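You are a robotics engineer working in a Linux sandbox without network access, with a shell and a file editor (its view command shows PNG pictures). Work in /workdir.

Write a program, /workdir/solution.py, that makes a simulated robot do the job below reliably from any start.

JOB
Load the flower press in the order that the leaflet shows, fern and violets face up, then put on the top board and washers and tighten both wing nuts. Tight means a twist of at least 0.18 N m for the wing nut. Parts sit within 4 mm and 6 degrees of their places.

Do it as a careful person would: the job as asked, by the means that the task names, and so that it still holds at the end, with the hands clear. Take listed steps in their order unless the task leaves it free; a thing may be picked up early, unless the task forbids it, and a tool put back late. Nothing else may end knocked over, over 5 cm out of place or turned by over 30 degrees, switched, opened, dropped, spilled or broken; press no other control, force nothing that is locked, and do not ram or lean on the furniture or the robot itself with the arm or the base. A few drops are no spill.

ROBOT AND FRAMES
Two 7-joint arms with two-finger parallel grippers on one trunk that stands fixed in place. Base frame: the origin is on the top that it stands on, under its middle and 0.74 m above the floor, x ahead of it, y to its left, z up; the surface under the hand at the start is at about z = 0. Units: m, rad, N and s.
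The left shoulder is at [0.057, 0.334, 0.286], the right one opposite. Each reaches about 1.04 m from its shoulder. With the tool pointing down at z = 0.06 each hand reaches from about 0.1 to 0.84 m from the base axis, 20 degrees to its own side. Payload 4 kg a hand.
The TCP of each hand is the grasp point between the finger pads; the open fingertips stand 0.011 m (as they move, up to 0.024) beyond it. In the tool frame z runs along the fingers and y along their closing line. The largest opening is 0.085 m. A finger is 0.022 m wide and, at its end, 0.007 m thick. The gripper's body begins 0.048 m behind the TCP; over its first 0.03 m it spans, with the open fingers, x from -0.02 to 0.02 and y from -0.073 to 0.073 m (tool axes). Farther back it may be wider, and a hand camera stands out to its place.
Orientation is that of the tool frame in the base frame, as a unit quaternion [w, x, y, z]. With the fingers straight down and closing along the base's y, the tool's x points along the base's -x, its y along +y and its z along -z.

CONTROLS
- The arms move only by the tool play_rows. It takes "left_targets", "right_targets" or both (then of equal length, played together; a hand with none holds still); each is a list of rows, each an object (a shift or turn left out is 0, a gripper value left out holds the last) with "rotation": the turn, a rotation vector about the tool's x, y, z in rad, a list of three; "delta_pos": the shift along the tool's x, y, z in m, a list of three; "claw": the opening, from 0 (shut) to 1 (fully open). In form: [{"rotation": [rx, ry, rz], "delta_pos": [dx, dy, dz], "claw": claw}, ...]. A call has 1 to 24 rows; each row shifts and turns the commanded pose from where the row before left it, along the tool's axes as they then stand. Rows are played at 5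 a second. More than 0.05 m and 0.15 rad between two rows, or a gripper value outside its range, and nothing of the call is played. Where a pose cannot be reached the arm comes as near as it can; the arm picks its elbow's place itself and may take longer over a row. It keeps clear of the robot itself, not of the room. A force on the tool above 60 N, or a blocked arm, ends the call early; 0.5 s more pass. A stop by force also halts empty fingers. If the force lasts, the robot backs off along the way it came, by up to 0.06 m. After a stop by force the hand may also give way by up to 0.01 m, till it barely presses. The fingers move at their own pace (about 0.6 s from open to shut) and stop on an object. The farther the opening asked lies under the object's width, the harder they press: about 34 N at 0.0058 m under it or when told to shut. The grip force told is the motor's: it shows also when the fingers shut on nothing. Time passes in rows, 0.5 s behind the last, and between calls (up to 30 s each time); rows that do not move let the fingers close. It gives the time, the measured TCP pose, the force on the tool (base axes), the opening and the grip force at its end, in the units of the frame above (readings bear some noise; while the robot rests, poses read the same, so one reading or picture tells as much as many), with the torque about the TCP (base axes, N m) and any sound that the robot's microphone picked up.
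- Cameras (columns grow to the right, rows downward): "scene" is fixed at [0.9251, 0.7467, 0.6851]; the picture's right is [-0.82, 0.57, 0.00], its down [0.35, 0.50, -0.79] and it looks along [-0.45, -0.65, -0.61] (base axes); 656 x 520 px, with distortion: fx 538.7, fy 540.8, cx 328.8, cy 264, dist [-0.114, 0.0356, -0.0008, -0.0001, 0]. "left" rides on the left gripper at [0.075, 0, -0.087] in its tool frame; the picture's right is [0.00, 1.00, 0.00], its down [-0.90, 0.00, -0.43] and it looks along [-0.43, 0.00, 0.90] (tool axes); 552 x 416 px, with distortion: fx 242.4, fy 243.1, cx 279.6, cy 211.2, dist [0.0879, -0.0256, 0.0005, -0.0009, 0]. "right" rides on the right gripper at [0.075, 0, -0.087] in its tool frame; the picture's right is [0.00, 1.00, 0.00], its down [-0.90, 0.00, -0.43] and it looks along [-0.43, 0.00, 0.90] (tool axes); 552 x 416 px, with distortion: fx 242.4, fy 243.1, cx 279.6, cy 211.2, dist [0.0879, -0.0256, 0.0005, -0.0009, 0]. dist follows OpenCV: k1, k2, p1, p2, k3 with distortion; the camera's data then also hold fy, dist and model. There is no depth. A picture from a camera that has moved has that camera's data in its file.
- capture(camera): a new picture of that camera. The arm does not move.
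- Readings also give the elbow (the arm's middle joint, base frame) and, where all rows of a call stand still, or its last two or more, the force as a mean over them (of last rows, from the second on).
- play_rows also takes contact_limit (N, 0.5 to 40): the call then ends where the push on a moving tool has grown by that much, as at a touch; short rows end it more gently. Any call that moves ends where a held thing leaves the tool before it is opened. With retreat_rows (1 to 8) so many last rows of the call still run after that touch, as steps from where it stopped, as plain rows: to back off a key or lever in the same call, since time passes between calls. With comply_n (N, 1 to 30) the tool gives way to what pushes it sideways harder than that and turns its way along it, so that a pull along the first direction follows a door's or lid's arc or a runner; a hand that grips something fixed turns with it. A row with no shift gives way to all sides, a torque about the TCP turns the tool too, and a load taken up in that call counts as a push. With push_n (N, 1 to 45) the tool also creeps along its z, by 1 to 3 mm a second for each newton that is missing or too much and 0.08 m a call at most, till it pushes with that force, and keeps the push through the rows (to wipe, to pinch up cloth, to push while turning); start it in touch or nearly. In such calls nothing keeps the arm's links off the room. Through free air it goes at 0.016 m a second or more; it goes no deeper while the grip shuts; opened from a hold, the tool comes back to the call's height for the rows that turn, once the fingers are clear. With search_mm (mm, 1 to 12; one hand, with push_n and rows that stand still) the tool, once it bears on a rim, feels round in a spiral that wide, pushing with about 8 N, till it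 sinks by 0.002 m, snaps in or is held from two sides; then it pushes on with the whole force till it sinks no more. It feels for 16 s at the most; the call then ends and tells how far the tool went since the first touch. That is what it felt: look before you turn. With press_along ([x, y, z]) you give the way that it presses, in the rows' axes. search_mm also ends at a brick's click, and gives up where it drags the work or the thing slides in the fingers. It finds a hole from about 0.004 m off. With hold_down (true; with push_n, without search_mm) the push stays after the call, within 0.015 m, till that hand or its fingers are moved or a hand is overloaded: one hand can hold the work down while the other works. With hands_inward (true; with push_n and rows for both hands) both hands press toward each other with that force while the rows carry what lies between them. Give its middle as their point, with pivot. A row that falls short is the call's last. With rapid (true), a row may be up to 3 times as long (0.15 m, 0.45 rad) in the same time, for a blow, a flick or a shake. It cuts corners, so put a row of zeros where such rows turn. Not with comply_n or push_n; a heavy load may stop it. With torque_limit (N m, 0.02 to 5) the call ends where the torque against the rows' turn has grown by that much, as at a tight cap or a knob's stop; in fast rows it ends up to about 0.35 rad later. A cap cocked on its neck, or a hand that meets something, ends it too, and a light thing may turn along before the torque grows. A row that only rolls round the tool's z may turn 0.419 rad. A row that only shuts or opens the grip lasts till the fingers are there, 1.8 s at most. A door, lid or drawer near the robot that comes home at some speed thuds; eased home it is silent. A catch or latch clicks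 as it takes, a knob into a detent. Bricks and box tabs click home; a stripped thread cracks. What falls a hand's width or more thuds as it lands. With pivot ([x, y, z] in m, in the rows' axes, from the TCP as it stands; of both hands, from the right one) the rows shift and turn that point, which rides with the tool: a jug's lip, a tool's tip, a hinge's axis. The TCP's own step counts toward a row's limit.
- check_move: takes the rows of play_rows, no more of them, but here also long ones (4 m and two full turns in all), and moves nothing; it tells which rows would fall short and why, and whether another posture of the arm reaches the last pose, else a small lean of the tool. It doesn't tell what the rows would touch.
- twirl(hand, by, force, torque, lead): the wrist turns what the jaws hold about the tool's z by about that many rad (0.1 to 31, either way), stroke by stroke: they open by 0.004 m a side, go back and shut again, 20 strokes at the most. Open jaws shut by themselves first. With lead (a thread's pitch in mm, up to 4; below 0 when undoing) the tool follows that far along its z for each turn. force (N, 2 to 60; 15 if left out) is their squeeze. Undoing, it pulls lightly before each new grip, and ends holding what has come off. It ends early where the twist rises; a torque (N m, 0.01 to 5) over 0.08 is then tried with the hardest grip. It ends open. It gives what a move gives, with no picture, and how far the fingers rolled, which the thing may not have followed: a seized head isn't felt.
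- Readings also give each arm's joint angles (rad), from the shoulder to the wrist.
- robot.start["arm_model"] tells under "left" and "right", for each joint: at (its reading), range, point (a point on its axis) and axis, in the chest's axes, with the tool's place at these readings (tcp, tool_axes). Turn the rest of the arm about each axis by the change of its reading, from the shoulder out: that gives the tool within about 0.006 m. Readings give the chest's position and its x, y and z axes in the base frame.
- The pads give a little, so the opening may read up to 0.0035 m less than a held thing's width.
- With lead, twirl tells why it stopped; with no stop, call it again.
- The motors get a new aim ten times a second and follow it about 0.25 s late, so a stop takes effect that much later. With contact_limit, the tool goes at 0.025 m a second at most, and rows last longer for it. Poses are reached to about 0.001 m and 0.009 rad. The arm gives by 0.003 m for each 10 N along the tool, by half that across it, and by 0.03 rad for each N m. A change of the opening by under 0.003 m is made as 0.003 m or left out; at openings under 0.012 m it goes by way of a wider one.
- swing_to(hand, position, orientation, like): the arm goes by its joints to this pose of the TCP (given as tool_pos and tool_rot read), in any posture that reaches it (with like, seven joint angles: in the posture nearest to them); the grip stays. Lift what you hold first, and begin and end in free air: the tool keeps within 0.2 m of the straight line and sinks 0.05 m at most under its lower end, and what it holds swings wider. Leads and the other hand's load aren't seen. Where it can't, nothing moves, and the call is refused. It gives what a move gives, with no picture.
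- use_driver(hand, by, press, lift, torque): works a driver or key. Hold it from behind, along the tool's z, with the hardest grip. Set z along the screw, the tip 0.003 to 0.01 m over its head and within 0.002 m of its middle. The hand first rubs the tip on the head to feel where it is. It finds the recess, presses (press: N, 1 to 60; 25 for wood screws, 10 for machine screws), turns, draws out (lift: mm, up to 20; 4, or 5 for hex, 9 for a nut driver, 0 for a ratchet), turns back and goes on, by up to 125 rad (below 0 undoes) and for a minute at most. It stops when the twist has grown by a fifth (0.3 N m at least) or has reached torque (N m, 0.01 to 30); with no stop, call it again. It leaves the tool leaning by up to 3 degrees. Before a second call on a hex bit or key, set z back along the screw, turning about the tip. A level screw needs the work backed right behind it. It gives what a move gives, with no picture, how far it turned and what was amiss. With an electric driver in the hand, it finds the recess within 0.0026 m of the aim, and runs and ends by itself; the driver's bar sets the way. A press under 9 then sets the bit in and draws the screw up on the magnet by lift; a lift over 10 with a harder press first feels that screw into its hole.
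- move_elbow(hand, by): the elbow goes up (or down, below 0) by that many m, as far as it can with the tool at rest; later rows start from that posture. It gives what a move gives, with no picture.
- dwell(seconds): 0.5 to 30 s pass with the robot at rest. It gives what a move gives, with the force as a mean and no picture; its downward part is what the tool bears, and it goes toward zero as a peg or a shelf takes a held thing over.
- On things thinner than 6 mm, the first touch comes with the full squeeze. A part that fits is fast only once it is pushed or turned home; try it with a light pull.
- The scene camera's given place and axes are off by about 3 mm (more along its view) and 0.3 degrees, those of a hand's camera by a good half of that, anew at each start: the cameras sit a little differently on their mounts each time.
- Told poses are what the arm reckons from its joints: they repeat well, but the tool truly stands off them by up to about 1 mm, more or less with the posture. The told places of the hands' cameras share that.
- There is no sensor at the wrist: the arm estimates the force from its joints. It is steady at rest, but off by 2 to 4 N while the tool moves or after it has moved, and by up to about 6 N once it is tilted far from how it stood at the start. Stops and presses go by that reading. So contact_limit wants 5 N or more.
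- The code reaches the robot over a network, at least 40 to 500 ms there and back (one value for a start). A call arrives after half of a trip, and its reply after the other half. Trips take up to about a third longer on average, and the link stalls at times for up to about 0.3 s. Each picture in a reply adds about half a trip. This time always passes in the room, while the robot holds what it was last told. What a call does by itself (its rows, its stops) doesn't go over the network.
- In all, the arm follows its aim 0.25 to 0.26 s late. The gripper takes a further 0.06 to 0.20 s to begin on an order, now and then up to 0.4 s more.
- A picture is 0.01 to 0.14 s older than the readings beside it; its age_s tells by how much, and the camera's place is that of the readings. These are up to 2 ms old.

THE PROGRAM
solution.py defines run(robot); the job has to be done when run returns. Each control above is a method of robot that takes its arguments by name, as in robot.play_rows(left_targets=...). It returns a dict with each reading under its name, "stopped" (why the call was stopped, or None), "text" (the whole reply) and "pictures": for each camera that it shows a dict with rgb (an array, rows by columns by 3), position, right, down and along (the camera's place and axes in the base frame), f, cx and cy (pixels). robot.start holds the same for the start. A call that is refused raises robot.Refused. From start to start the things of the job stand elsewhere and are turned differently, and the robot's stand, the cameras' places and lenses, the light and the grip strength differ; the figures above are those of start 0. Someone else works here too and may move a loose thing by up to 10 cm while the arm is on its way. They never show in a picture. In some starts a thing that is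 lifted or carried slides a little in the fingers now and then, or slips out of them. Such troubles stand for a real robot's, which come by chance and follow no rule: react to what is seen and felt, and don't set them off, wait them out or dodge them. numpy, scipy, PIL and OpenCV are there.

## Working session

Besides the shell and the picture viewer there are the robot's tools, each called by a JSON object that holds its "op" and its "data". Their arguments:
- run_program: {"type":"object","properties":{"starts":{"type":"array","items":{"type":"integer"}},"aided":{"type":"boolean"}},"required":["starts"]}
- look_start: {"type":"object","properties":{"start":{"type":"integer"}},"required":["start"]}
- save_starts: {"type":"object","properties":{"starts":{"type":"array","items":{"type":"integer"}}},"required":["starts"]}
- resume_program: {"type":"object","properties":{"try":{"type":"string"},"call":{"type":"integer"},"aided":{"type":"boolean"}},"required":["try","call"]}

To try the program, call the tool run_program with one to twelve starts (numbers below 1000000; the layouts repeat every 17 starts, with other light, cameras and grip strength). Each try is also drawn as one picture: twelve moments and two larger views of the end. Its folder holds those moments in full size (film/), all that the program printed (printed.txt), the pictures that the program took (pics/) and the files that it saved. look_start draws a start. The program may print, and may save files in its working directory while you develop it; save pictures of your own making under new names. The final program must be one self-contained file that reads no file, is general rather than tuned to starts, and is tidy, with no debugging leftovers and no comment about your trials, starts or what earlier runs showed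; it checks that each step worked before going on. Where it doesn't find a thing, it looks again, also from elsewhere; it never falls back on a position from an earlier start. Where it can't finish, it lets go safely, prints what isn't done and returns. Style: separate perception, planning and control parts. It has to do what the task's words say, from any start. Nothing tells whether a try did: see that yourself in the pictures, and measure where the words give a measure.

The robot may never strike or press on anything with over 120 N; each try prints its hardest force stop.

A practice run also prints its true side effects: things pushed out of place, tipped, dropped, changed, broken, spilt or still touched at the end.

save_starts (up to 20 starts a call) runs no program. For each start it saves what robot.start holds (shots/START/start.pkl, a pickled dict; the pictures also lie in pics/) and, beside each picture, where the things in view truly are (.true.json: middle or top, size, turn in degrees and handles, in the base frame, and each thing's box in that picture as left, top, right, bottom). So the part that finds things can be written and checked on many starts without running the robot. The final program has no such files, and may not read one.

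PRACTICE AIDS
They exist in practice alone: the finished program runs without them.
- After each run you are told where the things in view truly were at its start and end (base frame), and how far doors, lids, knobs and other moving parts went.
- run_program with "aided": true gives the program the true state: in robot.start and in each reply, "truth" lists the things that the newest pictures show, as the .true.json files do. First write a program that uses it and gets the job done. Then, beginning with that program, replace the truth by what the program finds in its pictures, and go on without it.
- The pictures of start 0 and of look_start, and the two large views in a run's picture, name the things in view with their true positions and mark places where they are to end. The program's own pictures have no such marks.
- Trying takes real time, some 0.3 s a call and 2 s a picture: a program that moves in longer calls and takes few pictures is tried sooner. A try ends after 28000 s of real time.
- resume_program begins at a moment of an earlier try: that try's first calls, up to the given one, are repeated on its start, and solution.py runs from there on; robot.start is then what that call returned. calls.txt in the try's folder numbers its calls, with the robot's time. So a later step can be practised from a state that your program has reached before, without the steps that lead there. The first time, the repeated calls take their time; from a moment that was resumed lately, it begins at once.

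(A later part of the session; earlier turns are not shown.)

```bash
cd /workdir && cat src/20_planning.py src/21_grasps.py
```

```text
# ======================================================================================
# Planning: what the arms can reach, what they would touch, and the way between two poses
# ======================================================================================

UPPER_ARM, FOREARM, HAND_LENGTH = 0.421, 0.3145, 0.3095
REACH_RANGE = (0.262, 0.712)        # shoulder to wrist
WRIST_BEND_RANGE = (0.30, 1.95)
ROLL_OVERRUN = 0.35                 # the elbow's swing adds this much to the last joint's range
ROW_SHIFT, ROW_TURN = 0.045, 0.14
TRAVEL_HEIGHT = 0.115
HIGH_TRAVEL = 0.36


def shoulder(side):
    return np.array([0.058, 0.333 * side, 0.286])


def hand_spheres(gap):
    """Spheres (x, y, z, radius) round the hand in tool axes; the first four are the fingers."""
    tip = fingertip_depth(gap)
    spheres = [(0, s * (gap / 2 + 0.003), tip - back, 0.012) for s in (1, -1) for back in (0.010, 0.030)]
    for s in (1, -1):
        spheres += [(0, s * (gap / 2 + 0.012), -0.035, 0.021), (0, s * (0.036 + 0.2 * gap), -0.062, 0.022),
                    (-0.039, s * 0.012, -0.096, 0.021), (0.060, s * 0.027, -0.153, 0.024)]
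    spheres += [(0.080, 0, -0.099, 0.021), (0, 0, -0.100, 0.041), (0, 0, -0.135, 0.041)]
    spheres += [(0, 0, -back, 0.047) for back in (0.18, 0.22, 0.265, HAND_LENGTH)]
    return np.array(spheres)


def reference_posture(side, poses):
    """Elbow, wrist, reach, wrist bend and hand roll for these poses, with the elbow straight up."""
    axes = tool_axes(poses)
    along = axes[:, :, 2]
    wrist = poses[:, :3] - HAND_LENGTH * along
    reach = np.linalg.norm(wrist - shoulder(side), axis=1)
    out = unit(wrist - shoulder(side))
    span = np.clip(reach, 0.11, UPPER_ARM + FOREARM - 1e-4)
    ahead = (UPPER_ARM ** 2 - FOREARM ** 2 + span ** 2) / (2 * span)
    above = np.sqrt(np.maximum(UPPER_ARM ** 2 - ahead ** 2, 0))
    elbow = shoulder(side) + out * ahead[:, None] + unit(UP - out * out[:, 2:]) * above[:, None]
    forearm = unit(wrist - elbow)
    bend = np.arccos(np.clip(np.sum(forearm * along, axis=1), -1, 1))
    hinge = unit(np.cross(forearm, along))
    roll = side * np.arctan2(-np.sum(np.cross(hinge, axes[:, :, 1]) * along, axis=1),
                             np.sum(hinge * axes[:, :, 1], axis=1))
    return elbow, wrist, reach, bend, roll


def reach_strain(side, pose):
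    """A cost that grows where the arm is nearly stretched out or folded up."""
    reach = reference_posture(side, pose[None])[2][0]
    return 400 * max(0.0, reach - 0.66, 0.32 - reach)


def capsule_distance(points, a, b, radius):
    share = np.clip((points - a) @ (b - a) / max((b - a) @ (b - a), 1e-12), 0, 1)
    return np.linalg.norm(points - a - share[..., None] * (b - a), axis=-1) - radius


def box_distance(points, body, half_size):
    excess = np.abs(body.to_local(points)) - half_size
    return np.linalg.norm(np.maximum(excess, 0), axis=-1) + np.minimum(excess.max(axis=-1), 0)


def leaflet_distance(points, leaflet):
    """Distance to the wedge that the leaning leaflet and its foot take up."""
    on_sheet = leaflet.to_local(points)
    back = -(points - leaflet.position) @ unit(leaflet.axes[:, 2] * [1, 1, 0])
    across = np.abs(on_sheet[..., 0]) - LEAFLET_WIDTH / 2
    profile = np.maximum.reduce([on_sheet[..., 2], on_sheet[..., 1] - LEAFLET_LENGTH, -back, back - 0.195,
                                 points[..., 2] - LEAFLET_LENGTH * np.cos(LEAFLET_LEAN)])
    return np.hypot(np.maximum(across, 0), np.maximum(profile, 0)) + np.minimum(np.maximum(across, profile), 0)


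@dataclass
class Layout:
    """What is known of the table, as far as the hands have to keep clear of it."""
    press: Body = None
    leaflet: Body = None
    racks: list = field(default_factory=list)
    layers: list = field(default_factory=list)      # those that still lie about
    stack: list = field(default_factory=list)       # the kinds of those on the press
    pegs: list = field(default_factory=list)        # the tops of the washers' pegs
    floor: float = 0.0                              # the hands stay above this height

    @property
    def stack_top(self):
        return BASE_SIZE[2] + sum(LAYER_SIZE[kind][2] - SETTLING for kind in self.stack)

    @property
    def top_of_press(self):
        if not self.stack:
            return self.press
        return Body.level(*self.press.position[:2], self.stack_top, self.press.yaw, self.stack[-1])

    def seat(self, kind, underside, end=None, turned=0.0):
        """The pose of a layer over both studs, or of a brass part over the one at that end."""
        if kind in LAYER_SIZE:
            return Body.level(*self.press.position[:2], underside + LAYER_SIZE[kind][2], self.press.yaw + turned, kind)
        return Body.level(*studs_of(self.press)[end][:2], underside, self.press.yaw + turned, kind)

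    def nut_spaces(self):
        """The corners of the space that a wing nut takes up on each stud, however it is turned."""
        space = np.vstack([ring(WASHER_RADIUS, self.stack_top - STUD_TOP), ring(NUT_SPAN / 2, NUT_HEIGHT - FREE_RUN)])
        return [stud + space for stud in studs_of(self.press)]

    def settled(self, part, eye):
        """A brass part as seen from eye, put level if it nearly is, and moved along the ray onto what bears it."""
        part = Body(part.position, turn_z(part.yaw) if part.tilt < 0.15 else part.axes, part.kind, part.score)
        corners = corners_of(part)
        gaps = [(corners[:, 2] - self.ground_height(corners)).min()]
        gaps += [part.position[2] - PEG_COLLAR] * (part.kind == "washer")
        gap, ray = min(gaps, key=abs), middle_of(part) - eye
        part.position = part.position - ray * gap / ray[2] * (abs(gap) < 0.0035)
        return part

    def ground_height(self, points, but=None):
        """The height of what lies under these points, but for one layer."""
        boxes = [(rack, RACK_SIZE) for rack in self.racks] + [(self.press, BASE_SIZE)]
        boxes += [(rack.moved([RAILS_MIDDLE + side * RAIL_SPACING / 2, 0, RAIL_TOP - RACK_SIZE[2]], np.zeros(3)),
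                   (RAIL_WIDTH, RACK_SIZE[1])) for rack in self.racks for side in (1, -1)]
        boxes += [(layer, LAYER_SIZE[layer.kind]) for layer in self.layers if layer is not but]
        boxes += [(self.top_of_press, BOX_SIZE[self.top_of_press.kind])]
        boxes += [(Body(top, np.eye(3)), (0.011, 0.011)) for top in [*self.pegs, *studs_of(self.press)]]
        height = np.zeros(points.shape[:-1])
        for box, size in boxes:
            over = (np.abs(box.to_local(points)[..., :2]) < np.array(size[:2]) / 2 + 0.0008).all(axis=-1)
            height = np.maximum(height, over * box.position[2])
        return height


@dataclass
class Planner:
    """Plans for one arm, with the other arm standing still."""
    side: int
    layout: Layout
    other_arm: list = field(default_factory=list)   # capsules (end, end, radius)
    gap: float = MAX_GAP
    load: float = 0.0                               # half the length of a carried layer

    def clearance(self, poses, at_work=False):
        """For each pose, the room that is left beyond the safety margins; negative is too near.

        At work, the fingers are meant to be among the things on the table and are not checked.
        """
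        poses = np.atleast_2d(poses)
        spheres = hand_spheres(self.gap)
        if self.load:
            spheres = np.vstack([[(x, 0, 0.012, 0.032) for x in np.linspace(-1, 1, 4) * (self.load - 0.018)],
                                 spheres])
        fingers = 8 if self.load else 4
        hand = poses[:, None, :3] + np.einsum("nij,kj->nki", tool_axes(poses), spheres[:, :3])
        elbow, wrist = reference_posture(self.side, poses)[:2]
        root = shoulder(self.side)
        links = [wrist + share * (elbow - wrist) for share in (0.2, 0.4, 0.6, 0.8, 1.0)]
        links += [elbow + share * (root - elbow) for share in (0.25, 0.5)]
        points = np.concatenate([hand, np.stack(links, axis=1)], axis=1)
        radii = np.concatenate([spheres[:, 3], np.full(len(links), 0.047)])

        room = np.full(points.shape[:2], np.inf)
        fixed = [(np.array([-0.01, 0, 0.0]), np.array([-0.01, 0, 0.06]), 0.058),
                 (np.array([-0.01, 0, 0.0]), np.array([-0.10, 0, 0.9]), 0.03)]
        for a, b, radius in fixed + self.other_arm:
            room = np.minimum(room, capsule_distance(points, a, b, radius) - 0.012)
        own = np.minimum(capsule_distance(hand, root * [1, 1, 0], root, 0.048),
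                         [capsule_distance(h, root, e, 0.047) for h, e in zip(hand, elbow)])
        room[:, :len(spheres)] = np.minimum(room[:, :len(spheres)], own - 0.012)
        if self.layout.leaflet is not None:
            room = np.minimum(room, leaflet_distance(points, self.layout.leaflet) - 0.014)
        low = self.low_things(points) - 0.004
        low[:, :fingers if at_work else fingers - 4] = np.inf
        return (np.minimum(room, low) - radii).min(axis=1)

    def low_things(self, points):
        layout = self.layout
        distance = points[..., 2] - layout.floor
        for rack in layout.racks:
            distance = np.minimum(distance, box_distance(points, rack, [RACK_SIZE[0] / 2, RACK_SIZE[1] / 2, 0.008]))
        for layer in layout.layers:
            distance = np.minimum(distance, box_distance(points, layer, np.array(LAYER_SIZE[layer.kind]) * [0.5, 0.5, 0]))
        if layout.press is not None:
            distance = np.minimum(distance, box_distance(points, layout.press, [0.098, 0.038, 0.030]))
            for stud in studs_of(layout.press):
                distance = np.minimum(distance, capsule_distance(points, stud - 0.02 * UP, stud, 0.012))
        return distance

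    def in_reach(self, poses):
        _, _, reach, bend, _ = reference_posture(self.side, np.atleast_2d(poses))
        return ((reach > REACH_RANGE[0]) & (reach < REACH_RANGE[1])
                & (bend > WRIST_BEND_RANGE[0]) & (bend < WRIST_BEND_RANGE[1]))

    def allows(self, poses, at_work=False):
        """Whether the arm can take all these poses."""
        return bool(self.in_reach(poses).all() and self.clearance(poses, at_work).min() > 0)

    def effort(self, start, roll, goals):
        """About how many rows it takes from start, where the hand's roll is roll, through these goals.

        The roll runs from 0 to a full turn, which is the last joint's range.
        """
        rolls = reference_posture(self.side, np.array(goals))[4] % (2 * np.pi)
        legs = np.diff([start, *goals], axis=0)
        swings = np.hypot(np.diff(rolls, prepend=roll), legs[:, 4])
        cramped = max(0.0, np.abs(rolls - np.pi).max() - 2.5)
        return np.maximum(np.linalg.norm(legs[:, :3], axis=1) / ROW_SHIFT, swings / ROW_TURN).sum() + 25 * cramped

    def passable(self, waypoints, roll, slack):
        poses = path_poses(waypoints, 0.025, 0.15)
        _, _, reach, bend, rolls = reference_posture(self.side, poses)
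        rolls = np.unwrap(rolls)
        rolls += 2 * np.pi * np.round((roll - rolls[0]) / (2 * np.pi))
        limit = max(np.pi + ROLL_OVERRUN, abs(rolls[0] - np.pi) + 0.2)
        if np.abs(rolls - np.pi).max() > limit or abs(rolls[-1] - np.pi) > np.pi + ROLL_OVERRUN:
            return False
        if reach.min() < min(REACH_RANGE[0], reach[0]) - 0.005 or reach.max() > max(REACH_RANGE[1], reach[0]) + 0.005:
            return False
        if bend.min() < min(WRIST_BEND_RANGE[0], bend[0]) - 0.05 or bend.max() > WRIST_BEND_RANGE[1] + 0.05:
            return False
        return self.clearance(poses).min() > slack

    def routes(self, start, roll, goal):
        """Yields free ways from start to goal as lists of waypoints, the quickest first."""
        slack = min(0.0, self.clearance(np.array([start, goal])).min() - 0.001)
        root = shoulder(self.side)
        options = []
        for winding in (-1, 0, 1):
            end = goal.copy()
            end[3] = start[3] + wrap(goal[3] - start[3]) + 2 * np.pi * winding
            bearing = [np.arctan2(*(pose[:2] - root[:2])[::-1]) for pose in (start, end)]
            end_roll = roll + self.side * (end[3] - start[3] - wrap(bearing[1] - bearing[0]))
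            if abs(end_roll - np.pi) > np.pi + 1.6:
                continue
            cramped = 25 * max(0.0, abs(end_roll - np.pi) - 2.5)
            ways = [[]]
            for height in (TRAVEL_HEIGHT, 0.2, HIGH_TRAVEL):
                ways.append([raised(pose, max(0.0, height - pose[2])) for pose in (start, end)])
            level = max(start[2], end[2], TRAVEL_HEIGHT)
            for x, y, z in itertools.product((0.3, 0.42, 0.55), (-0.36, -0.18, 0.0, 0.18, 0.36), (level, HIGH_TRAVEL)):
                if np.hypot(x - root[0], y - root[1]) < 0.66:
                    early, late = np.array([x, y, z, start[3], 0, 0]), np.array([x, y, z, end[3], 0, 0])
                    ways += [[(early + late) / 2], [early], [late], [early, late]]
                    ways.append([raised(start, z - start[2]), (early + late) / 2, raised(end, z - end[2])])
            options += [(path_rows([start, *way, end]) + cramped + 2 * len(way), [start, *way, end]) for way in ways]
        for _, waypoints in sorted(options, key=lambda option: option[0]):
            if self.passable(waypoints, roll, slack):
                yield waypoints[1:]


def studs_of(press):
    """The tops of both studs; the press's own point is the middle of its base's top."""
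    return press.to_world([[s * STUD_OFFSET, 0, STUD_TOP - BASE_SIZE[2]] for s in (-1, 1)])


def leg_rows(a, b, shift=ROW_SHIFT, swing=ROW_TURN):
    tilting = np.abs(b[4:] - a[4:]).sum()
    return max(np.linalg.norm(b[:3] - a[:3]) / shift, np.hypot(b[3] - a[3], tilting) / swing)


def path_rows(waypoints):
    return sum(leg_rows(a, b) for a, b in zip(waypoints, waypoints[1:]))


def path_poses(waypoints, shift=ROW_SHIFT, swing=ROW_TURN):
    """The waypoints with evenly spaced poses between them."""
    poses = [waypoints[0][None]]
    for a, b in zip(waypoints, waypoints[1:]):
        steps = int(np.ceil(leg_rows(a, b, shift, swing) - 1e-6))
        poses.append(np.linspace(a, b, steps + 1)[1:])
    return np.vstack(poses)


def viewpoint(target, distance, yaw, pitch):
    """The tool pose at which the hand's camera looks at target from that distance."""
    pose = np.array([0, 0, 0, yaw, pitch, 0.0])
    return shifted(pose, target - tool_axes(pose) @ (CAMERA_OFFSET + distance * CAMERA_AXIS))


# ======================================================================================
# Planning: grasps and places to set things down
# ======================================================================================

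POINTING_DOWN = np.diag([-1.0, 1.0, -1.0])
TIP_CLEARANCE = 0.001
PITCH_RANGE = np.radians([-42, 60])     # beyond it the hand's body or camera would meet the table
LEVEL_WINGS = np.radians(9)             # a steeper nut twists out of a grasp on its wing tips
TIP_BITE = 0.009                        # how far the fingertips reach past a nut's wing tips
FOOT_GRIP = 0.017                       # from a nut's foot to where a pad bears on both its wings
SWEEP_GAP = 0.06
SELF_RIGHTING = np.radians(24)          # a nut that is let go within this of upright stands up


@dataclass
class Grasp:
    pose: np.ndarray
    width: float
    opening: float
    cost: float = 0.0
    feel: bool = False                  # whether the fingertips have to find the ground by touch
    pinch: float = 0.0                  # how far up the thing's own axis the pads have it between them


def fingertip_points(*gaps):
    """Points on the lower edges of both fingers at these openings, in tool axes."""
    return np.array([(x, side * (gap / 2 + out), fingertip_depth(gap) - back) for gap in gaps for side in (1, -1)
                     for x in (-PAD_HALF_WIDTH, 0, PAD_HALF_WIDTH)
                     for out, back in ((0, 0), (0.007, 0), (0, 0.012), (0.010, 0.012), (0.013, 0.025))])


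def clear_of_ground(grasp, layout, but=None):
    """Lifts a grasp till the fingers, open or shut, are above the ground. Returns by how much."""
    points = tool_frame(grasp.pose).to_world(fingertip_points(*np.linspace(grasp.width, grasp.opening, 3)))
    lift = max(0.0, TIP_CLEARANCE - (points[:, 2] - layout.ground_height(points, but)).min())
    grasp.pose = raised(grasp.pose, lift)
    return lift


def flat_grasps(thing, width, underside, offsets, yaws, layout):
    """Grasps across a flat thing, with the fingertips a little under it where there is room."""
    grasps = []
    for yaw, offset, spare in itertools.product(yaws, offsets, (0.016, 0.008)):
        frame = thing.moved(np.zeros(3), yaw * UP)
        depth = underside + 0.0045 - fingertip_depth(width)
        grasp = Grasp(tool_pose(frame.to_world([-offset, 0, -depth]), frame.axes @ POINTING_DOWN), width, width + spare)
        lift = clear_of_ground(grasp, layout, thing)
        grasp.cost = 4000 * lift + 500 * abs(offset - offsets[0]) + 8 * (spare < 0.01)
        grasp.feel = lift > 0.003 + underside / 2
        if lift < 0.0045 + max(underside, WASHER_THICKNESS):
            grasps.append(grasp)
    return grasps


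def layer_grasps(layer, layout):
    """The top board is taken a little off its middle, so that the camera sees its end."""
    length, width, thickness = LAYER_SIZE[layer.kind]
    offsets = (length - LAYER_SIZE["vent card"][0]) / 2 + np.array([0, 0.015, 0.03])
    return flat_grasps(layer, width, thickness, offsets, (0, np.pi), layout)


def washer_grasps(washer, layout):
    return flat_grasps(washer, 2 * WASHER_RADIUS, 0.0, [0.0], np.radians(np.arange(0, 360, 15)), layout)


def upright_pitch(held):
    """The tool's pitch at which a nut that is held by its wing tips stands upright."""
    return np.arctan2(held.axes[0, 2], -held.axes[2, 2])


def by_its_foot(held):
    return abs(held.axes[1, 2]) > 0.7


def tip_grasps(nut, layout):
    """Grasps on both wing tips, if these are level. For a lying nut the hand leans the way that stands it up."""
    if abs(nut.axes[2, 0]) > np.sin(LEVEL_WINGS):
        return []
    upright, depth, grasps = nut.tilt < 0.1, fingertip_depth(NUT_SPAN), []
    tips = nut.to_world([[side * NUT_SPAN / 2, 0, WING_TIP_HEIGHT] for side in (1, -1)])
    pitches = np.radians(np.arange(-20, 21, 10) if upright else np.arange(-40, 41, 10))
    offsets = [0.0] if upright else np.arange(-7.5, 8, 1.5) / 1000
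    for side, pitch, offset in itertools.product((1, -1), pitches, offsets):
        pose = np.array([*tips.mean(axis=0), nut.yaw + side * np.pi / 2, pitch, 0])
        pose = shifted(pose, -tool_axes(pose) @ [offset, 0, depth - TIP_BITE])
        grasp = Grasp(pose, NUT_SPAN, NUT_SPAN + 0.011, pinch=WING_TIP_HEIGHT)
        clear_of_ground(grasp, layout)
        frame = tool_frame(grasp.pose)
        on_pads = frame.to_local(tips)
        margin = min(depth - on_pads[:, 2].max(), PAD_HALF_WIDTH - np.abs(on_pads[:, 0]).max())
        needed = upright_pitch(nut.seen_from(frame))
        left_over = abs(needed - np.clip(needed, *PITCH_RANGE))
        if margin > 0.0012:
            grasp.cost = 150 * abs(needed) if upright else 70 + 20 * (left_over > SELF_RIGHTING)
            grasp.cost += 150 * max(0.0, 1 - margin / 0.005) ** 2 + 500 * abs(offset)
            grasps.append(grasp)
    return grasps


def foot_grasps(nut, layout):
    """Grasps on a nut that lies on its side, between its foot and the hollow of its wings."""
    if abs(nut.tilt - np.pi / 2) > 0.27:
        return []
    slope, depth, grasps = np.arcsin(nut.axes[2, 0]), fingertip_depth(FOOT_GRIP), []
    contacts = nut.to_world([(side * PAD_HALF_WIDTH, 0, FOOT_GRIP) for side in (1, -1)] + [(0, 0, 0)])
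    for side, skew, spare in itertools.product((1, -1), (0, -0.15, 0.15), (0.013, 0.009)):
        yaw = np.arctan2(*(side * nut.axes[1::-1, 2])) - np.pi / 2
        pitch = skew - slope * np.sign(heading(yaw) @ nut.axes[:, 0])
        pose = np.array([*nut.to_world(FOOT_GRIP / 2 * UP), yaw, pitch, 0])
        grasp = Grasp(backed(pose, depth - 0.005), FOOT_GRIP, FOOT_GRIP + spare, pinch=FOOT_GRIP / 2)
        clear_of_ground(grasp, layout)
        margin = depth - tool_frame(grasp.pose).to_local(contacts)[:, 2].max()
        if margin > 0.0008:
            grasp.cost = 60 * max(0.0, 1 - margin / 0.004) ** 2 + 8 * (spare < 0.01) + 50 * abs(skew)
            grasps.append(grasp)
    return grasps


def sweeps(nut, layout):
    """(cost, start, end) of ways to push a nut with one finger from an awkward place onto open, level ground."""
    middle, ways = middle_of(nut), []
    for bearing, distance in itertools.product(np.radians(np.arange(0, 360, 20)), (0.02, 0.03, 0.045)):
        along = heading(bearing)
        goal = middle + distance * along
        track = layout.ground_height(np.linspace(middle, goal, 6))
        if np.ptp(layout.ground_height(goal + np.vstack([ring(0.028, 0), ring(0.016, 0)]))) or np.diff(track).max() > 0:
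            continue
        strain = min(reach_strain(side, np.array([*goal, 0, 0, 0])) for side in SIDES.values())
        for side, pitch in itertools.product((1, -1), (0, 0.3, -0.3, 0.6, -0.6)):
            start = np.array([*(middle + 0.005 * along), bearing + side * np.pi / 2, pitch, 0])
            tips = tool_axes(start) @ [-0.006 * np.sign(pitch), 0, fingertip_depth(SWEEP_GAP)]
            start, push = shifted(start, -tips - 0.01 * UP), (distance + 0.012) * along
            lift = max(clear_of_ground(Grasp(shifted(start, share * push), SWEEP_GAP, SWEEP_GAP), layout)
                       for share in np.linspace(0, 1, 6))
            if lift < 0.0135 + PAD_HALF_WIDTH * abs(np.sin(pitch)) / 2:
                start = raised(start, lift)
                ways.append((4000 * lift + 300 * distance + 3 * strain, start, shifted(start, push)))
    return ways


def brass_grasps(part, layout):
    return washer_grasps(part, layout) if part.kind == "washer" else tip_grasps(part, layout) + foot_grasps(part, layout)


def tip_hold(held):
    """How a nut that one hand holds by its foot is to sit in the other hand, whose camera faces the first."""
    across = np.array([np.sign(held.axes[2, 1]), 0, 0])
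    depth = fingertip_depth(NUT_SPAN) - TIP_BITE + WING_TIP_HEIGHT
    return Body(depth * UP, np.column_stack([np.cross(across, -UP), across, -UP]), held.kind)


def meeting_poses(giver_side):
    """(cost, pose) for the hand that takes a nut over in the air, each hand leaning to its own side."""
    return [(150 * z + 30 * abs(swing) + 40 * abs(pitch + 0.8), np.array([x, y, z, giver_side * np.pi / 2 + swing, pitch, 0]))
            for x, y, z in itertools.product((0.4, 0.5, 0.6), (-0.15, 0.0, 0.15), (0.11, 0.17, 0.26))
            for swing in (0, -0.5, 0.5) for pitch in (-0.8, -0.55, -1.05)]


def resting(pose, held, gap, layout):
    """This pose, lowered or lifted till the held thing or the fingers just clear the ground."""
    frame = tool_frame(pose)
    points = np.vstack([frame.to_world(fingertip_points(gap, gap + 0.012)), corners_of(held.carried_by(frame))])
    return raised(pose, 0.0003 - (points[:, 2] - layout.ground_height(points)).min())


def free_spots(layout, others, across=RAILS_MIDDLE, height=0.0):
    """(place, yaw) on a line along each rack, clear of the layers and of these points."""
    spots = [(rack.to_world([across, y, height]), rack.yaw) for rack in layout.racks for y in (-0.123, -0.041, 0.041, 0.123)]
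    taken = [layer.position for layer in layout.layers] + list(others)
    return [spot for spot in spots if all(np.linalg.norm(spot[0] - point) > 0.06 for point in taken)]


def flat_set_downs(held, layout, others):
    """(cost, pose) of ways to lay a layer across the rails, or a washer on one, where the fingers can take it again."""
    if held.kind == "washer":
        spots = [spot for side in (1, -1) for spot in free_spots(layout, others, RAILS_MIDDLE + side * RAIL_SPACING / 2)]
        yaws, top = (np.pi / 2, -np.pi / 2), RAIL_TOP
    else:
        spots, yaws, top = free_spots(layout, others), (0, np.pi), RAIL_TOP + LAYER_SIZE[held.kind][2]
    return [(0.0, pose_for(held, Body.level(*spot[:2], top, yaw + turned))) for spot, yaw in spots for turned in yaws]


def nut_set_downs(held, gap, layout, others):
    """(cost, pose) of ways to stand a held nut up, or else to lay it on its side."""
    needed = upright_pitch(held)
    reached = np.clip(needed, *PITCH_RANGE)
    pitches = [(60 * abs(needed - pitch), pitch) for pitch in reached - np.sign(needed) * np.radians([0, 5, 10, 15])
               if abs(needed - pitch) < SELF_RIGHTING]
    pitches += [(60, needed - np.sign(needed) * np.pi / 2)] if abs(needed) > 0.8 else []
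    if by_its_foot(held):
        pitches = [(0, 0.0)]
    options, spots = [], [spot for spot, _ in free_spots(layout, others)]
    for (cost, pitch), yaw, spot in itertools.product(pitches, np.radians(np.arange(0, 360, 20)), spots):
        pose = np.array([0, 0, 0, yaw, pitch, 0])
        pose = resting(shifted(pose, spot - tool_axes(pose) @ held.to_world(BRASS_MIDDLE["wing nut"])), held, gap, layout)
        fall = corners_of(held.carried_by(tool_frame(pose)))[:, 2].min() - spot[2]
        options.append((cost + 3000 * fall, pose))
    return options


def look_pairs(grasp_pose):
    """Pairs of poses for two views of what lies at a grasp, the second of them straight behind the grasp."""
    axes = tool_axes(grasp_pose)
    behind = backed(grasp_pose, 0.065)
    shifts = [axes @ shift for shift in ([-0.07, 0, -0.005], [-0.045, 0.06, -0.005], [-0.045, -0.06, -0.005])]
    return [[shifted(behind, [*shift[:2], max(shift[2], 0.0)]), behind] for shift in shifts]


def press_lookout(press, yaw):
    """A pose along the press from which the hand sees both its sides and at least one end."""
    return np.array([*press.position[:2], TRAVEL_HEIGHT, yaw, 0, 0])


def cross_lookouts(press):
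    """Poses across the press, from which the hand sees both its ends past a held layer."""
    return [np.array([*(press.position + back * heading(yaw))[:2], 0.15, yaw, 0, 0])
            for back in (CAMERA_OFFSET[0], 0.045) for yaw in (press.yaw + np.pi / 2, press.yaw - np.pi / 2)]


def holding_grasps(layout, stud):
    """Grasps across the top board at the far end from a stud, with the hand leaning away from it."""
    away = unit((layout.press.position - stud) * [1, 1, 0])
    width, grasps = LAYER_SIZE["top board"][1], []
    for turned, lean, along in itertools.product((0, np.pi), np.radians([35, 28, 21, 14]), (0.084, 0.068)):
        yaw = layout.press.yaw + turned
        pose = np.array([0, 0, 0, yaw, lean * np.sign(heading(yaw) @ away), 0])
        pad = (layout.press.position + along * away) * [1, 1, 0] + (layout.stack_top - 0.006) * UP
        pose = shifted(pose, pad - tool_axes(pose)[:, 2] * (fingertip_depth(width) - 0.006))
        grasps.append(Grasp(pose, width, width + 0.02, 30 * abs(lean - 0.55) + 300 * (0.084 - along)))
    return grasps


def turning_sweep(side, stud):
    """Capsules round an arm that turns a nut on this stud."""
    pose = np.array([*(stud + 0.012 * UP), 0, 0, 0])
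    elbow, wrist = (joint[0] for joint in reference_posture(side, pose[None])[:2])
    return [(stud + 0.05 * UP, stud + 0.09 * UP, 0.065), (stud + 0.11 * UP, stud + 0.17 * UP, 0.101),
            (stud, wrist, 0.047), (wrist, elbow, 0.047), (elbow, shoulder(side), 0.047)]
```

```bash
cd /workdir && cat src/10_perception.py
```

```text
# ======================================================================================
# Perception: pictures and colours
# ======================================================================================

# A tone is log(red / green), log(green / blue) and the mean log brightness.
MATERIALS = [("table", 0.15, 0.26, 4.98), ("rack", 0.01, 0.02, 4.62), ("wood", 0.27, 0.16, 4.38),
             ("vent card", 0.26, 0.43, 4.90), ("cover blotter", 0.03, 0.05, 5.40),
             ("fern blotter", -0.19, 0.34, 5.06), ("fern blotter", -0.33, 0.42, 4.35),
             ("violet blotter", 0.29, -0.05, 5.28), ("violet blotter", 0.30, -0.50, 4.55),
             ("brass", 0.27, 0.85, 4.40), ("dark", 0.06, 0.10, 3.20)]
MATERIAL_TONES = np.array([row[1:] for row in MATERIALS], np.float32)
TONE_SPREAD = np.array([0.05, 0.06, 0.24], np.float32)
WORK_AREA = np.array([[-0.10, -0.70], [0.95, 0.70]])


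def tone_of(colours):
    logs = np.log(colours + 4)
    return np.stack([logs[..., 0] - logs[..., 1], logs[..., 1] - logs[..., 2], logs.mean(axis=-1)], axis=-1)


def material_costs(tones):
    return (((tones[..., None, :] - MATERIAL_TONES) / TONE_SPREAD) ** 2).sum(axis=-1)


def material_of(kind):
    return "wood" if kind in ("top board", "press base", "closed press") else kind


def pixel_values(image, pixels):
    flat = pixels.reshape(-1, 2).astype(np.float32)
    padded = np.resize(flat, (-(-len(flat) // 1024), 1024, 2))
    values = cv2.remap(image, padded, None, cv2.INTER_LINEAR, borderMode=cv2.BORDER_REPLICATE)
    return values.reshape(-1, *image.shape[2:])[:len(flat)].reshape(*pixels.shape[:-1], *image.shape[2:])


class View:
    """A picture with the place of its camera and, for a hand's camera, of the tool."""

    def __init__(self, picture):
        self.rgb = picture["rgb"].astype(np.float32)
        self.camera = Body(np.array(picture["position"], float),
                           np.column_stack([picture[axis] for axis in ("right", "down", "along")]))
        self.focal = np.array([picture["f"], picture.get("fy", picture["f"])])
        self.centre = np.array([picture["cx"], picture["cy"]])
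        self.distortion = np.array(picture.get("dist", np.zeros(5)), float)
        self.hidden = np.zeros(self.rgb.shape[:2], np.uint8)
        self.tool = None

    @property
    def eye(self):
        return self.camera.position

    def project(self, points, camera=None):
        local = (camera or self.camera).to_local(points)
        flat = np.clip(local[..., :2] / np.maximum(local[..., 2:], 1e-3), -1.35, 1.35)
        x, y = flat[..., 0], flat[..., 1]
        k1, k2, p1, p2, k3 = self.distortion
        r2 = x * x + y * y
        scale = 1 + r2 * (k1 + r2 * (k2 + r2 * k3)) + 2 * (p1 * y + p2 * x)
        return np.stack([x * scale + p2 * r2, y * scale + p1 * r2], axis=-1) * self.focal + self.centre

    def ray(self, pixel):
        flat = cv2.undistortPoints(((pixel - self.centre) / self.focal).reshape(1, 1, 2), np.eye(3), self.distortion)
        return self.camera.axes @ unit(np.append(flat[0, 0], 1.0))

    def inside(self, pixels, margin=1):
        return ((pixels >= margin) & (pixels <= np.array(self.rgb.shape[1::-1]) - 1 - margin)).all(axis=-1)

    def sees(self, points, margin=1):
        """Whether the points are in the picture and not behind what is known to hide them."""
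        pixels = self.project(points)
        seen = self.inside(pixels, margin) & (self.camera.to_local(points)[..., 2] > 0.02)
        return seen & (pixel_values(self.hidden, pixels) == 0)

    def pixel_size(self, point):
        return self.camera.to_local(point)[2] / self.focal[0]

    def behind(self, *things):
        """This view, with what lies behind these convex things (given by their corners) left out."""
        view = copy.copy(self)
        mask = np.zeros_like(self.hidden)
        for corners in things:
            cv2.fillConvexPoly(mask, cv2.convexHull(self.project(corners).round().astype(np.int32)), 255)
        view.hidden = self.hidden | cv2.dilate(mask, np.ones((5, 5)))
        return view

    @cached_property
    def cast(self):
        """How the tones in this picture differ from the usual ones, judged by what stands on the table."""
        ground = ground_grid(0.012, 0.0).reshape(-1, 3)
        ground = ground[self.sees(ground) & (np.linalg.norm(ground - [0.45, 0, 0], axis=1) < 0.55)]
        cast = np.zeros(3, np.float32)
        tones = tone_of(pixel_values(self.rgb, self.project(ground))) if len(ground) else np.zeros((0, 3))
        for _ in range(6):
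            nearest = material_costs(tones - cast).argmin(axis=1)
            plain = nearest < 2
            if plain.sum() > 20:
                cast = np.median(tones[plain] - MATERIAL_TONES[nearest[plain]], axis=0).astype(np.float32)
        return cast

    @cached_property
    def tones(self):
        return tone_of(cv2.GaussianBlur(self.rgb, (0, 0), 0.7)) - self.cast

    @cached_property
    def shares(self):
        costs = material_costs(self.tones)
        odds = np.exp(-0.5 * (costs - costs.min(axis=-1, keepdims=True)))
        return odds / odds.sum(axis=-1, keepdims=True)

    def share(self, *materials):
        """For each pixel, how surely it shows one of these materials."""
        return self.shares[..., [row[0] in materials for row in MATERIALS]].sum(axis=-1)

    def share_at(self, points, *materials):
        points = points[self.sees(points)]
        return pixel_values(self.share(*materials), self.project(points)).mean() if len(points) else 0.0


def finger_parts(gap):
    """The corners of the fingers' pads and links, in tool axes."""
    tip, inner = fingertip_depth(gap), gap / 2
    pad = [(x, inner + y, tip + z) for x in (-0.011, 0.011)
           for y, z in ((0, 0), (0.007, 0), (0, -0.038), (0.014, -0.034))]
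    link = [(x, y, z) for x in (-0.019, 0.019)
            for y, z in ((inner + 0.002, tip - 0.040), (inner + 0.016, tip - 0.034), (0.012, -0.070),
                         (inner + 0.034, tip - 0.055), (0.070, -0.070))]
    palm = [(x, y, z) for x, z in ((0.019, -0.048), (-0.019, -0.048), (0.037, -0.078)) for y in (0, 0.035)]
    return [np.array(part) * [1, side, 1] for part in (pad, link, palm) for side in (1, -1)]


def ground_grid(step, height):
    x, y = np.meshgrid(*(np.arange(low, high, step) for low, high in WORK_AREA.T))
    return np.stack([x, y, np.full_like(x, height)], axis=-1)


# ======================================================================================
# Perception: the leaflet
# ======================================================================================

PANEL_PITCH = np.array([0.0803, -0.0873])
FIRST_PANEL = np.array([-0.1605, 0.2265])
PANEL_SLOPE = -0.3                  # of the layers that the panels show
PRINTED_TONES = {"vent card": (0.27, 0.55, -0.50), "cover blotter": (0.0, 0.04, -0.12),
                 "fern blotter": (-0.25, 0.28, -0.45), "violet blotter": (0.28, -0.08, -0.42),
                 "top board": (0.25, 0.08, -1.05)}          # against the paper


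def panel_middle(index):
    return FIRST_PANEL + PANEL_PITCH * [index % 5, index // 5]


def leaflet_pattern(step):
    """Points on the leaflet with the brightness that its print has there."""
    def at(u, v):
        return int(1000 * u + 500 * LEAFLET_WIDTH), int(1000 * v)

    sheet = np.ones(at(LEAFLET_WIDTH / 2, LEAFLET_LENGTH)[::-1], np.float32)
    cv2.rectangle(sheet, at(-0.195, 0.274), at(0.016, 0.295), 0.6, -1)
    cv2.rectangle(sheet, at(0.047, 0.018), at(0.195, 0.074), 0.25, -1)
    cv2.line(sheet, at(-0.080, 0.060), at(0.0, 0.036), 0.25, 40)
    for index in range(11):
        u, v = panel_middle(index)
        cv2.line(sheet, at(u - 0.022, v - 0.005), at(u + 0.022, v - 0.019), 0.6, 25)
    u, v = (grid.ravel() for grid in np.meshgrid(np.arange(step / 2, LEAFLET_WIDTH, step),
                                                 np.arange(step / 2, LEAFLET_LENGTH, step)))
    brightness = pixel_values(cv2.GaussianBlur(sheet, (0, 0), 450 * step), 1000 * np.column_stack([u, v]))
    return np.column_stack([u - LEAFLET_WIDTH / 2, v, 0 * u]), unit(brightness - brightness.mean())


def leaflet_at(x, y, yaw):
    return Body(np.array([x, y, 0.0]), turn_z(yaw) @ turn([np.pi / 2 - LEAFLET_LEAN, 0, 0]), "leaflet")


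def find_leaflet(view):
    """The leaflet's pose, with the likeness of the picture to its print as the score."""
    def likeness(feet, yaw, pattern, grey):
        pixels = view.project(feet[:, None] + leaflet_at(0, 0, yaw).to_world(pattern[0]))
        values = pixel_values(grey, pixels)
        paper = np.minimum(1, np.median(values, axis=1) / 100)
        return unit(values - values.mean(axis=1, keepdims=True)) @ pattern[1] * view.inside(pixels).mean(axis=1) * paper

    grey = view.rgb.mean(axis=2) / np.exp(view.cast[2])
    feet = ground_grid(0.02, 0.0).reshape(-1, 3)
    feet = feet[view.inside(view.project(feet + 0.1 * UP)) & (np.linalg.norm(feet - [0.4, 0, 0], axis=1) < 0.5)]
    blurred, coarse, guesses = cv2.GaussianBlur(grey, (0, 0), 0.010 * view.focal[0]), leaflet_pattern(0.028), []
    for yaw in np.radians(np.arange(0, 360, 10)):
        facing = feet[unit(view.eye - feet) @ leaflet_at(0, 0, yaw).axes[:, 2] > 0.25]
        if len(facing):
            scores = likeness(facing, yaw, coarse, blurred)
            guesses += [(scores[i], *facing[i, :2], yaw) for i in np.argsort(-scores)[:3]]
    sharp, fine, best = cv2.GaussianBlur(grey, (0, 0), 1.5), leaflet_pattern(0.008), Body.level(0, 0, 0, 0)
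    for _, *guess in sorted(guesses, reverse=True)[:12]:
        guess, score = climb(lambda p: likeness(np.array([[p[0], p[1], 0]]), p[2], fine, sharp)[0],
                             np.array(guess), np.array([0.012, 0.012, 0.08]), 120)
        if score > best.score:
            best = leaflet_at(*guess)
            best.score = score
    return best


def read_leaflet(view, leaflet, kinds):
    """Orders these layers as the panels show them. Also tells how badly the worst panel matches."""
    def tone_along(middle, reach, shift):
        along = np.linspace(-reach, reach, 21)
        spots = np.vstack([middle + np.column_stack([along, PANEL_SLOPE * along + shift + across])
                           for across in (-0.0015, 0.0, 0.0015)])
        return tone_of(pixel_values(view.rgb, view.project(leaflet.to_world(np.c_[spots, 0 * spots[:, 0]]))).mean(0))

    def costs_at(shift):
        tones = np.array([tone_along(panel_middle(index), 0.022, shift) - tone_along(panel_middle(index), 0.010, 0.020)
                          for index in range(1, len(kinds) + 1)])
        return np.linalg.norm((tones[:, None] - [PRINTED_TONES[kind] for kind in kinds]) / [0.1, 0.13, 0.25], axis=-1)

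    readings = []
    for costs in map(costs_at, np.linspace(-0.004, 0.004, 9)):
        panels, chosen = linear_sum_assignment(costs)
        readings.append((costs[panels, chosen].sum(), [kinds[i] for i in chosen], costs[panels, chosen].max()))
    return min(readings)[1:]


def climb(score, start, steps, tries):
    """Maximises score from start by the simplex method. Returns the place and its score."""
    result = minimize(lambda x: -score(start + x * steps), np.zeros(len(start)), method="Nelder-Mead",
                      options={"initial_simplex": np.eye(len(start) + 1, len(start), -1), "maxfev": tries,
                               "xatol": 0.02, "fatol": np.inf})
    return start + result.x * steps, -result.fun


# ======================================================================================
# Perception: the boxes, which are the press base, the layers and the racks
# ======================================================================================

BOX_SIZE = {**LAYER_SIZE, "press base": BASE_SIZE, "closed press": BASE_SIZE, "rack": RACK_SIZE}
LYING = np.array([0.02, 0.02, 0, 0, 0, 0.2])        # how far a pose may be off, for each freedom
HELD = np.array([0.006, 0.0005, 0.003, 0.01, 0.08, 0.01])
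ANYHOW = np.array([0.02, 0.02, 0.01, 0.15, 0.15, 0.2])
BLOOM = 0.27                        # bright areas look this many pixels too wide
MOUNT_SPREAD = np.array([0.0012, 0.0012, 0.004, 0.002, 0.002, 0.002])


def in_plain_sight(view, leaflet, points):
    """Whether the view shows these points, with neither the fingers nor the leaflet in front of them."""
    if leaflet is None:
        return view.sees(points)
    near, far = leaflet.to_local(view.eye), leaflet.to_local(points)
    crossing = near + (far - near) * (near[2] / np.where(far[..., 2:] == near[2], 1e-9, near[2] - far[..., 2:]))
    on_sheet = np.abs(crossing[..., :2] - [0, LEAFLET_LENGTH / 2]) < np.array([LEAFLET_WIDTH, LEAFLET_LENGTH]) / 2 + 0.006
    return view.sees(points) & ~(on_sheet.all(axis=-1) & (near[2] * far[..., 2] < 0))


def find_boxes(view, leaflet, kind, top, count, under=()):
    """The likeliest places for a level box of this kind, with its top at that height, under these materials."""
    step, size = 0.005, np.array(BOX_SIZE[kind])
    ground = ground_grid(step, top)
    materials = (material_of(kind), *under)
    evidence = np.where(in_plain_sight(view, leaflet, ground),
                        pixel_values(view.share(*materials), view.project(ground)), 0.3)
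    half = int(np.hypot(*size[:2]) / 2 / step) + 6
    offsets = np.stack(np.meshgrid(*[np.arange(-half, half + 1) * step] * 2), axis=-1)
    yaws, scores = np.radians(np.arange(0, 180, 5)), []
    for yaw in yaws:
        excess = (np.abs(offsets @ turn_z(yaw)[:2, :2]) - size[:2] / 2).max(axis=-1)
        within, around = (excess < 0) & (excess > -0.035), (excess > 0.003) & (excess < 0.022)
        scores.append(cv2.filter2D(evidence, -1, within / within.sum() - around / around.sum(),
                                   borderType=cv2.BORDER_CONSTANT))
    best, best_yaw, found = np.max(scores, axis=0), yaws[np.argmax(scores, axis=0)], []
    while len(found) < count and best.max() > 0.25:
        peak = np.unravel_index(best.argmax(), best.shape)
        found.append(Body.level(*ground[peak][:2], top, best_yaw[peak], kind, best[peak]))
        best[(np.abs(found[-1].to_local(ground)[..., :2]) < size[:2] * 0.7).all(axis=-1)] = 0
    return found


def corners_of(body):
    """The corners of a box, whose own point is the middle of its top, or of a brass part."""
    if body.kind in BRASS_CORNERS:
        return body.to_world(BRASS_CORNERS[body.kind])
    return body.to_world(np.array(list(itertools.product((-0.5, 0.5), (-0.5, 0.5), (-1, 0)))) * BOX_SIZE[body.kind])


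def box_outline(kind, eye):
    """Points on the outline that a box shows to the eye, with the outward direction at each.

    The top board's sides merge with its shadow, so only its top face counts. The closed press has
    the sides of its base and the ends of its top board.
    """
    size, points, outward = BOX_SIZE[kind], [], []
    bevel = 0.001 if size is BASE_SIZE else 0.0
    for axis, sign in itertools.product((0, 1), (1, -1)):
        side = np.zeros((24 if axis else 12, 3))
        side[:, axis] = sign * size[axis] / 2
        side[:, 1 - axis] = np.linspace(-1, 1, len(side)) * (size[1 - axis] / 2 - 0.005)
        side[:, 2] = bevel - size[2] if sign * eye[axis] > size[axis] / 2 and kind != "top board" else -bevel
        if kind == "closed press" and axis == 0:
            side[:, 1:] = side[:, 1:] * [0.6, 0] + [0, FULL_STACK]
        points.append(side)
        outward.append(np.tile(sign * np.eye(3)[axis], (len(side), 1)))
    return np.vstack(points), np.vstack(outward)


@dataclass
class Edges:
    """Where points of a box's outline were found in a view."""
    view: View
    points: np.ndarray
    on_end: np.ndarray
    pixels: np.ndarray
    normals: np.ndarray
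    weights: np.ndarray

    def misses(self, body, camera=None):
        return ((self.view.project(body.to_world(self.points), camera) - self.pixels) * self.normals).sum(axis=1)


def find_edges(view, body, reach):
    """Searches across the expected outline, within reach, for the edge of the box's own colour."""
    points, outward = box_outline(body.kind, body.to_local(view.eye))
    seen = view.sees(body.to_world(points), 3)
    points, outward = points[seen], outward[seen]
    if len(points) < 8:
        return None
    pixels = view.project(body.to_world(points))
    along = unit(view.project(body.to_world(points + 0.001 * np.cross(UP, outward))) - pixels)
    normals = along[:, ::-1] * [1, -1]
    normals *= np.sign(((view.project(body.to_world(points + 0.001 * outward)) - pixels) * normals).sum(axis=1))[:, None]

    span = max(2.0, reach / view.pixel_size(body.position))
    offsets = np.arange(-span - 4, span + 4, 0.5)
    lines = pixels[:, None] + offsets[:, None] * normals[:, None]
    colours = np.mean([pixel_values(view.rgb, lines + aside * along[:, None]) for aside in (-1.5, -0.5, 0.5, 1.5)], 0)
    inner = body.to_world(np.maximum(points, [-1, -1, 0]) - 0.005 * outward)
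    inner = inner[view.sees(inner)] if view.sees(inner).sum() > 4 else inner
    own = np.median(tone_of(pixel_values(view.rgb, view.project(inner))), axis=0)
    difference = tone_of(colours) - own
    alike = np.exp(-0.5 * ((difference / [0.09, 0.11, 0.45]) ** 2).sum(axis=-1))
    if BOX_SIZE[body.kind] is BASE_SIZE:
        alike[difference[..., 2] < -0.15] = 1.0     # its shaded sides
    slope = np.linalg.norm(ndimage.gaussian_filter1d(colours, 1.2, axis=1, order=1), axis=-1)
    merit = (slope * np.roll(alike, 5, axis=1) * (1 - 0.7 * np.roll(alike, -5, axis=1))
             * (slope >= ndimage.maximum_filter1d(slope, 3, axis=1)) * np.exp(-0.5 * (offsets / span) ** 2))
    rows, best = np.arange(len(points)), merit[:, 5:-5].argmax(axis=1) + 5
    before, peak, after = (slope[rows, best + shift] for shift in (-1, 0, 1))
    found = offsets[best] + np.clip(0.25 * (after - before) / np.maximum(2 * peak - before - after, 1e-6), -0.5, 0.5)
    found += BLOOM * np.sign((colours[rows, best + 4] - colours[rows, best - 4]).sum(axis=1))
    return Edges(view, points, outward[:, 0] != 0, pixels + found[:, None] * normals, normals,
                 np.minimum(1.0, merit[rows, best] / 1.2))


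def best_change(misses, spread, tolerance):
    """The change of the freedoms that best cancels misses(change), heeding their spread and not strays."""
    free = spread > 0

    def change(scaled):
        return np.eye(len(spread))[free].T @ scaled * spread

    def residuals(scaled):
        errors, weights = misses(change(scaled))
        return np.concatenate([weights * np.sign(errors) * np.sqrt(np.log1p((errors / tolerance) ** 2)), scaled])

    return change(least_squares(residuals, np.zeros(free.sum()), method="lm", diff_step=None, xtol=1e-4).x)


def fit_box(views, guess, spread=LYING, reach=0.012):
    """Fits a box to its outline in these views. The score is the part of the outline that was found."""
    body, edges = guess, []
    for stage in (1.0, 0.6, 0.3, 0.1):
        edges = [found for found in (find_edges(view, body, reach * stage) for view in views) if found]
        if not edges:
            return Body(guess.position, guess.axes, guess.kind, 0.0)
        weights = np.concatenate([found.weights for found in edges])
        change = best_change(lambda c: (np.concatenate([found.misses(guess.moved(c[:3], c[3:])) for found in edges]),
                                        weights), spread, 0.4 + 2.5 * stage)
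        body = guess.moved(change[:3], change[3:])
    hits = np.concatenate([(np.abs(found.misses(body)) < 1.2) * found.weights for found in edges])
    on_end = np.concatenate([found.on_end for found in edges])
    body.score = min(hits[part].sum() / max(part.sum(), least) for part, least in ((on_end, 8), (~on_end, 14)))
    return body


def lies_at(view, expected):
    """Whether the view shows this box within a few millimetres of where it is expected."""
    box = fit_box([view], expected, np.array([0.004, 0.004, 0.003, 0.015, 0.06, 0.04]), 0.006)
    error = np.abs(corners_of(box) - corners_of(expected)).max(axis=0)
    return bool(box.score > 0.5 and has_its_colour(view, box) and (error < [0.004, 0.004, 0.005]).all())


def has_its_colour(view, body):
    size = BOX_SIZE[body.kind]
    rim = [(u * size[0], side * (size[1] / 2 - 0.005), 0) for u in np.linspace(-0.46, 0.46, 15) for side in (1, -1)]
    materials = (body.kind, "rack") if body.kind == "cover blotter" else (material_of(body.kind),)
    return view.share_at(body.to_world(rim), *materials) > 0.5


def recognise_box(views, leaflet, guess, spread=LYING, under=()):
    """The box that was last known to be at guess, also if it has been moved a little; else None."""
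    def attempts():
        yield guess
        nearby = find_boxes(views[0], leaflet, guess.kind, guess.position[2], 3, under)
        yield from (box for box in nearby if np.linalg.norm(box.position - guess.position) < 0.14)

    for attempt in attempts():
        box = fit_box(views, attempt, spread)
        if box.score > 0.55 and has_its_colour(views[0], box):
            return box
    return None


def fit_mount(views, press):
    """How a hand's camera sits off its told place, from views of the press base from several sides."""
    mount = np.zeros(6)
    body = press
    told = [view.camera for view in views]
    for reach in (0.004, 0.002, 0.001):
        edges = [find_edges(view, body, reach) for view in views]
        weights = np.concatenate([found.weights for found in edges])

        def misses(change):
            moved = press.moved(change[:3], change[3:6])
            return np.concatenate([found.misses(moved, camera.moved(change[6:9], change[9:]))
                                   for found, camera in zip(edges, told)]), weights

        change = best_change(misses, np.concatenate([LYING + [0, 0, 0.0005, 0, 0, 0], MOUNT_SPREAD]), 0.4 + 300 * reach)
        body, mount = press.moved(change[:3], change[3:6]), change[6:]
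        for view, camera in zip(views, told):
            view.camera = camera.moved(mount[:3], mount[3:])
    return mount
```

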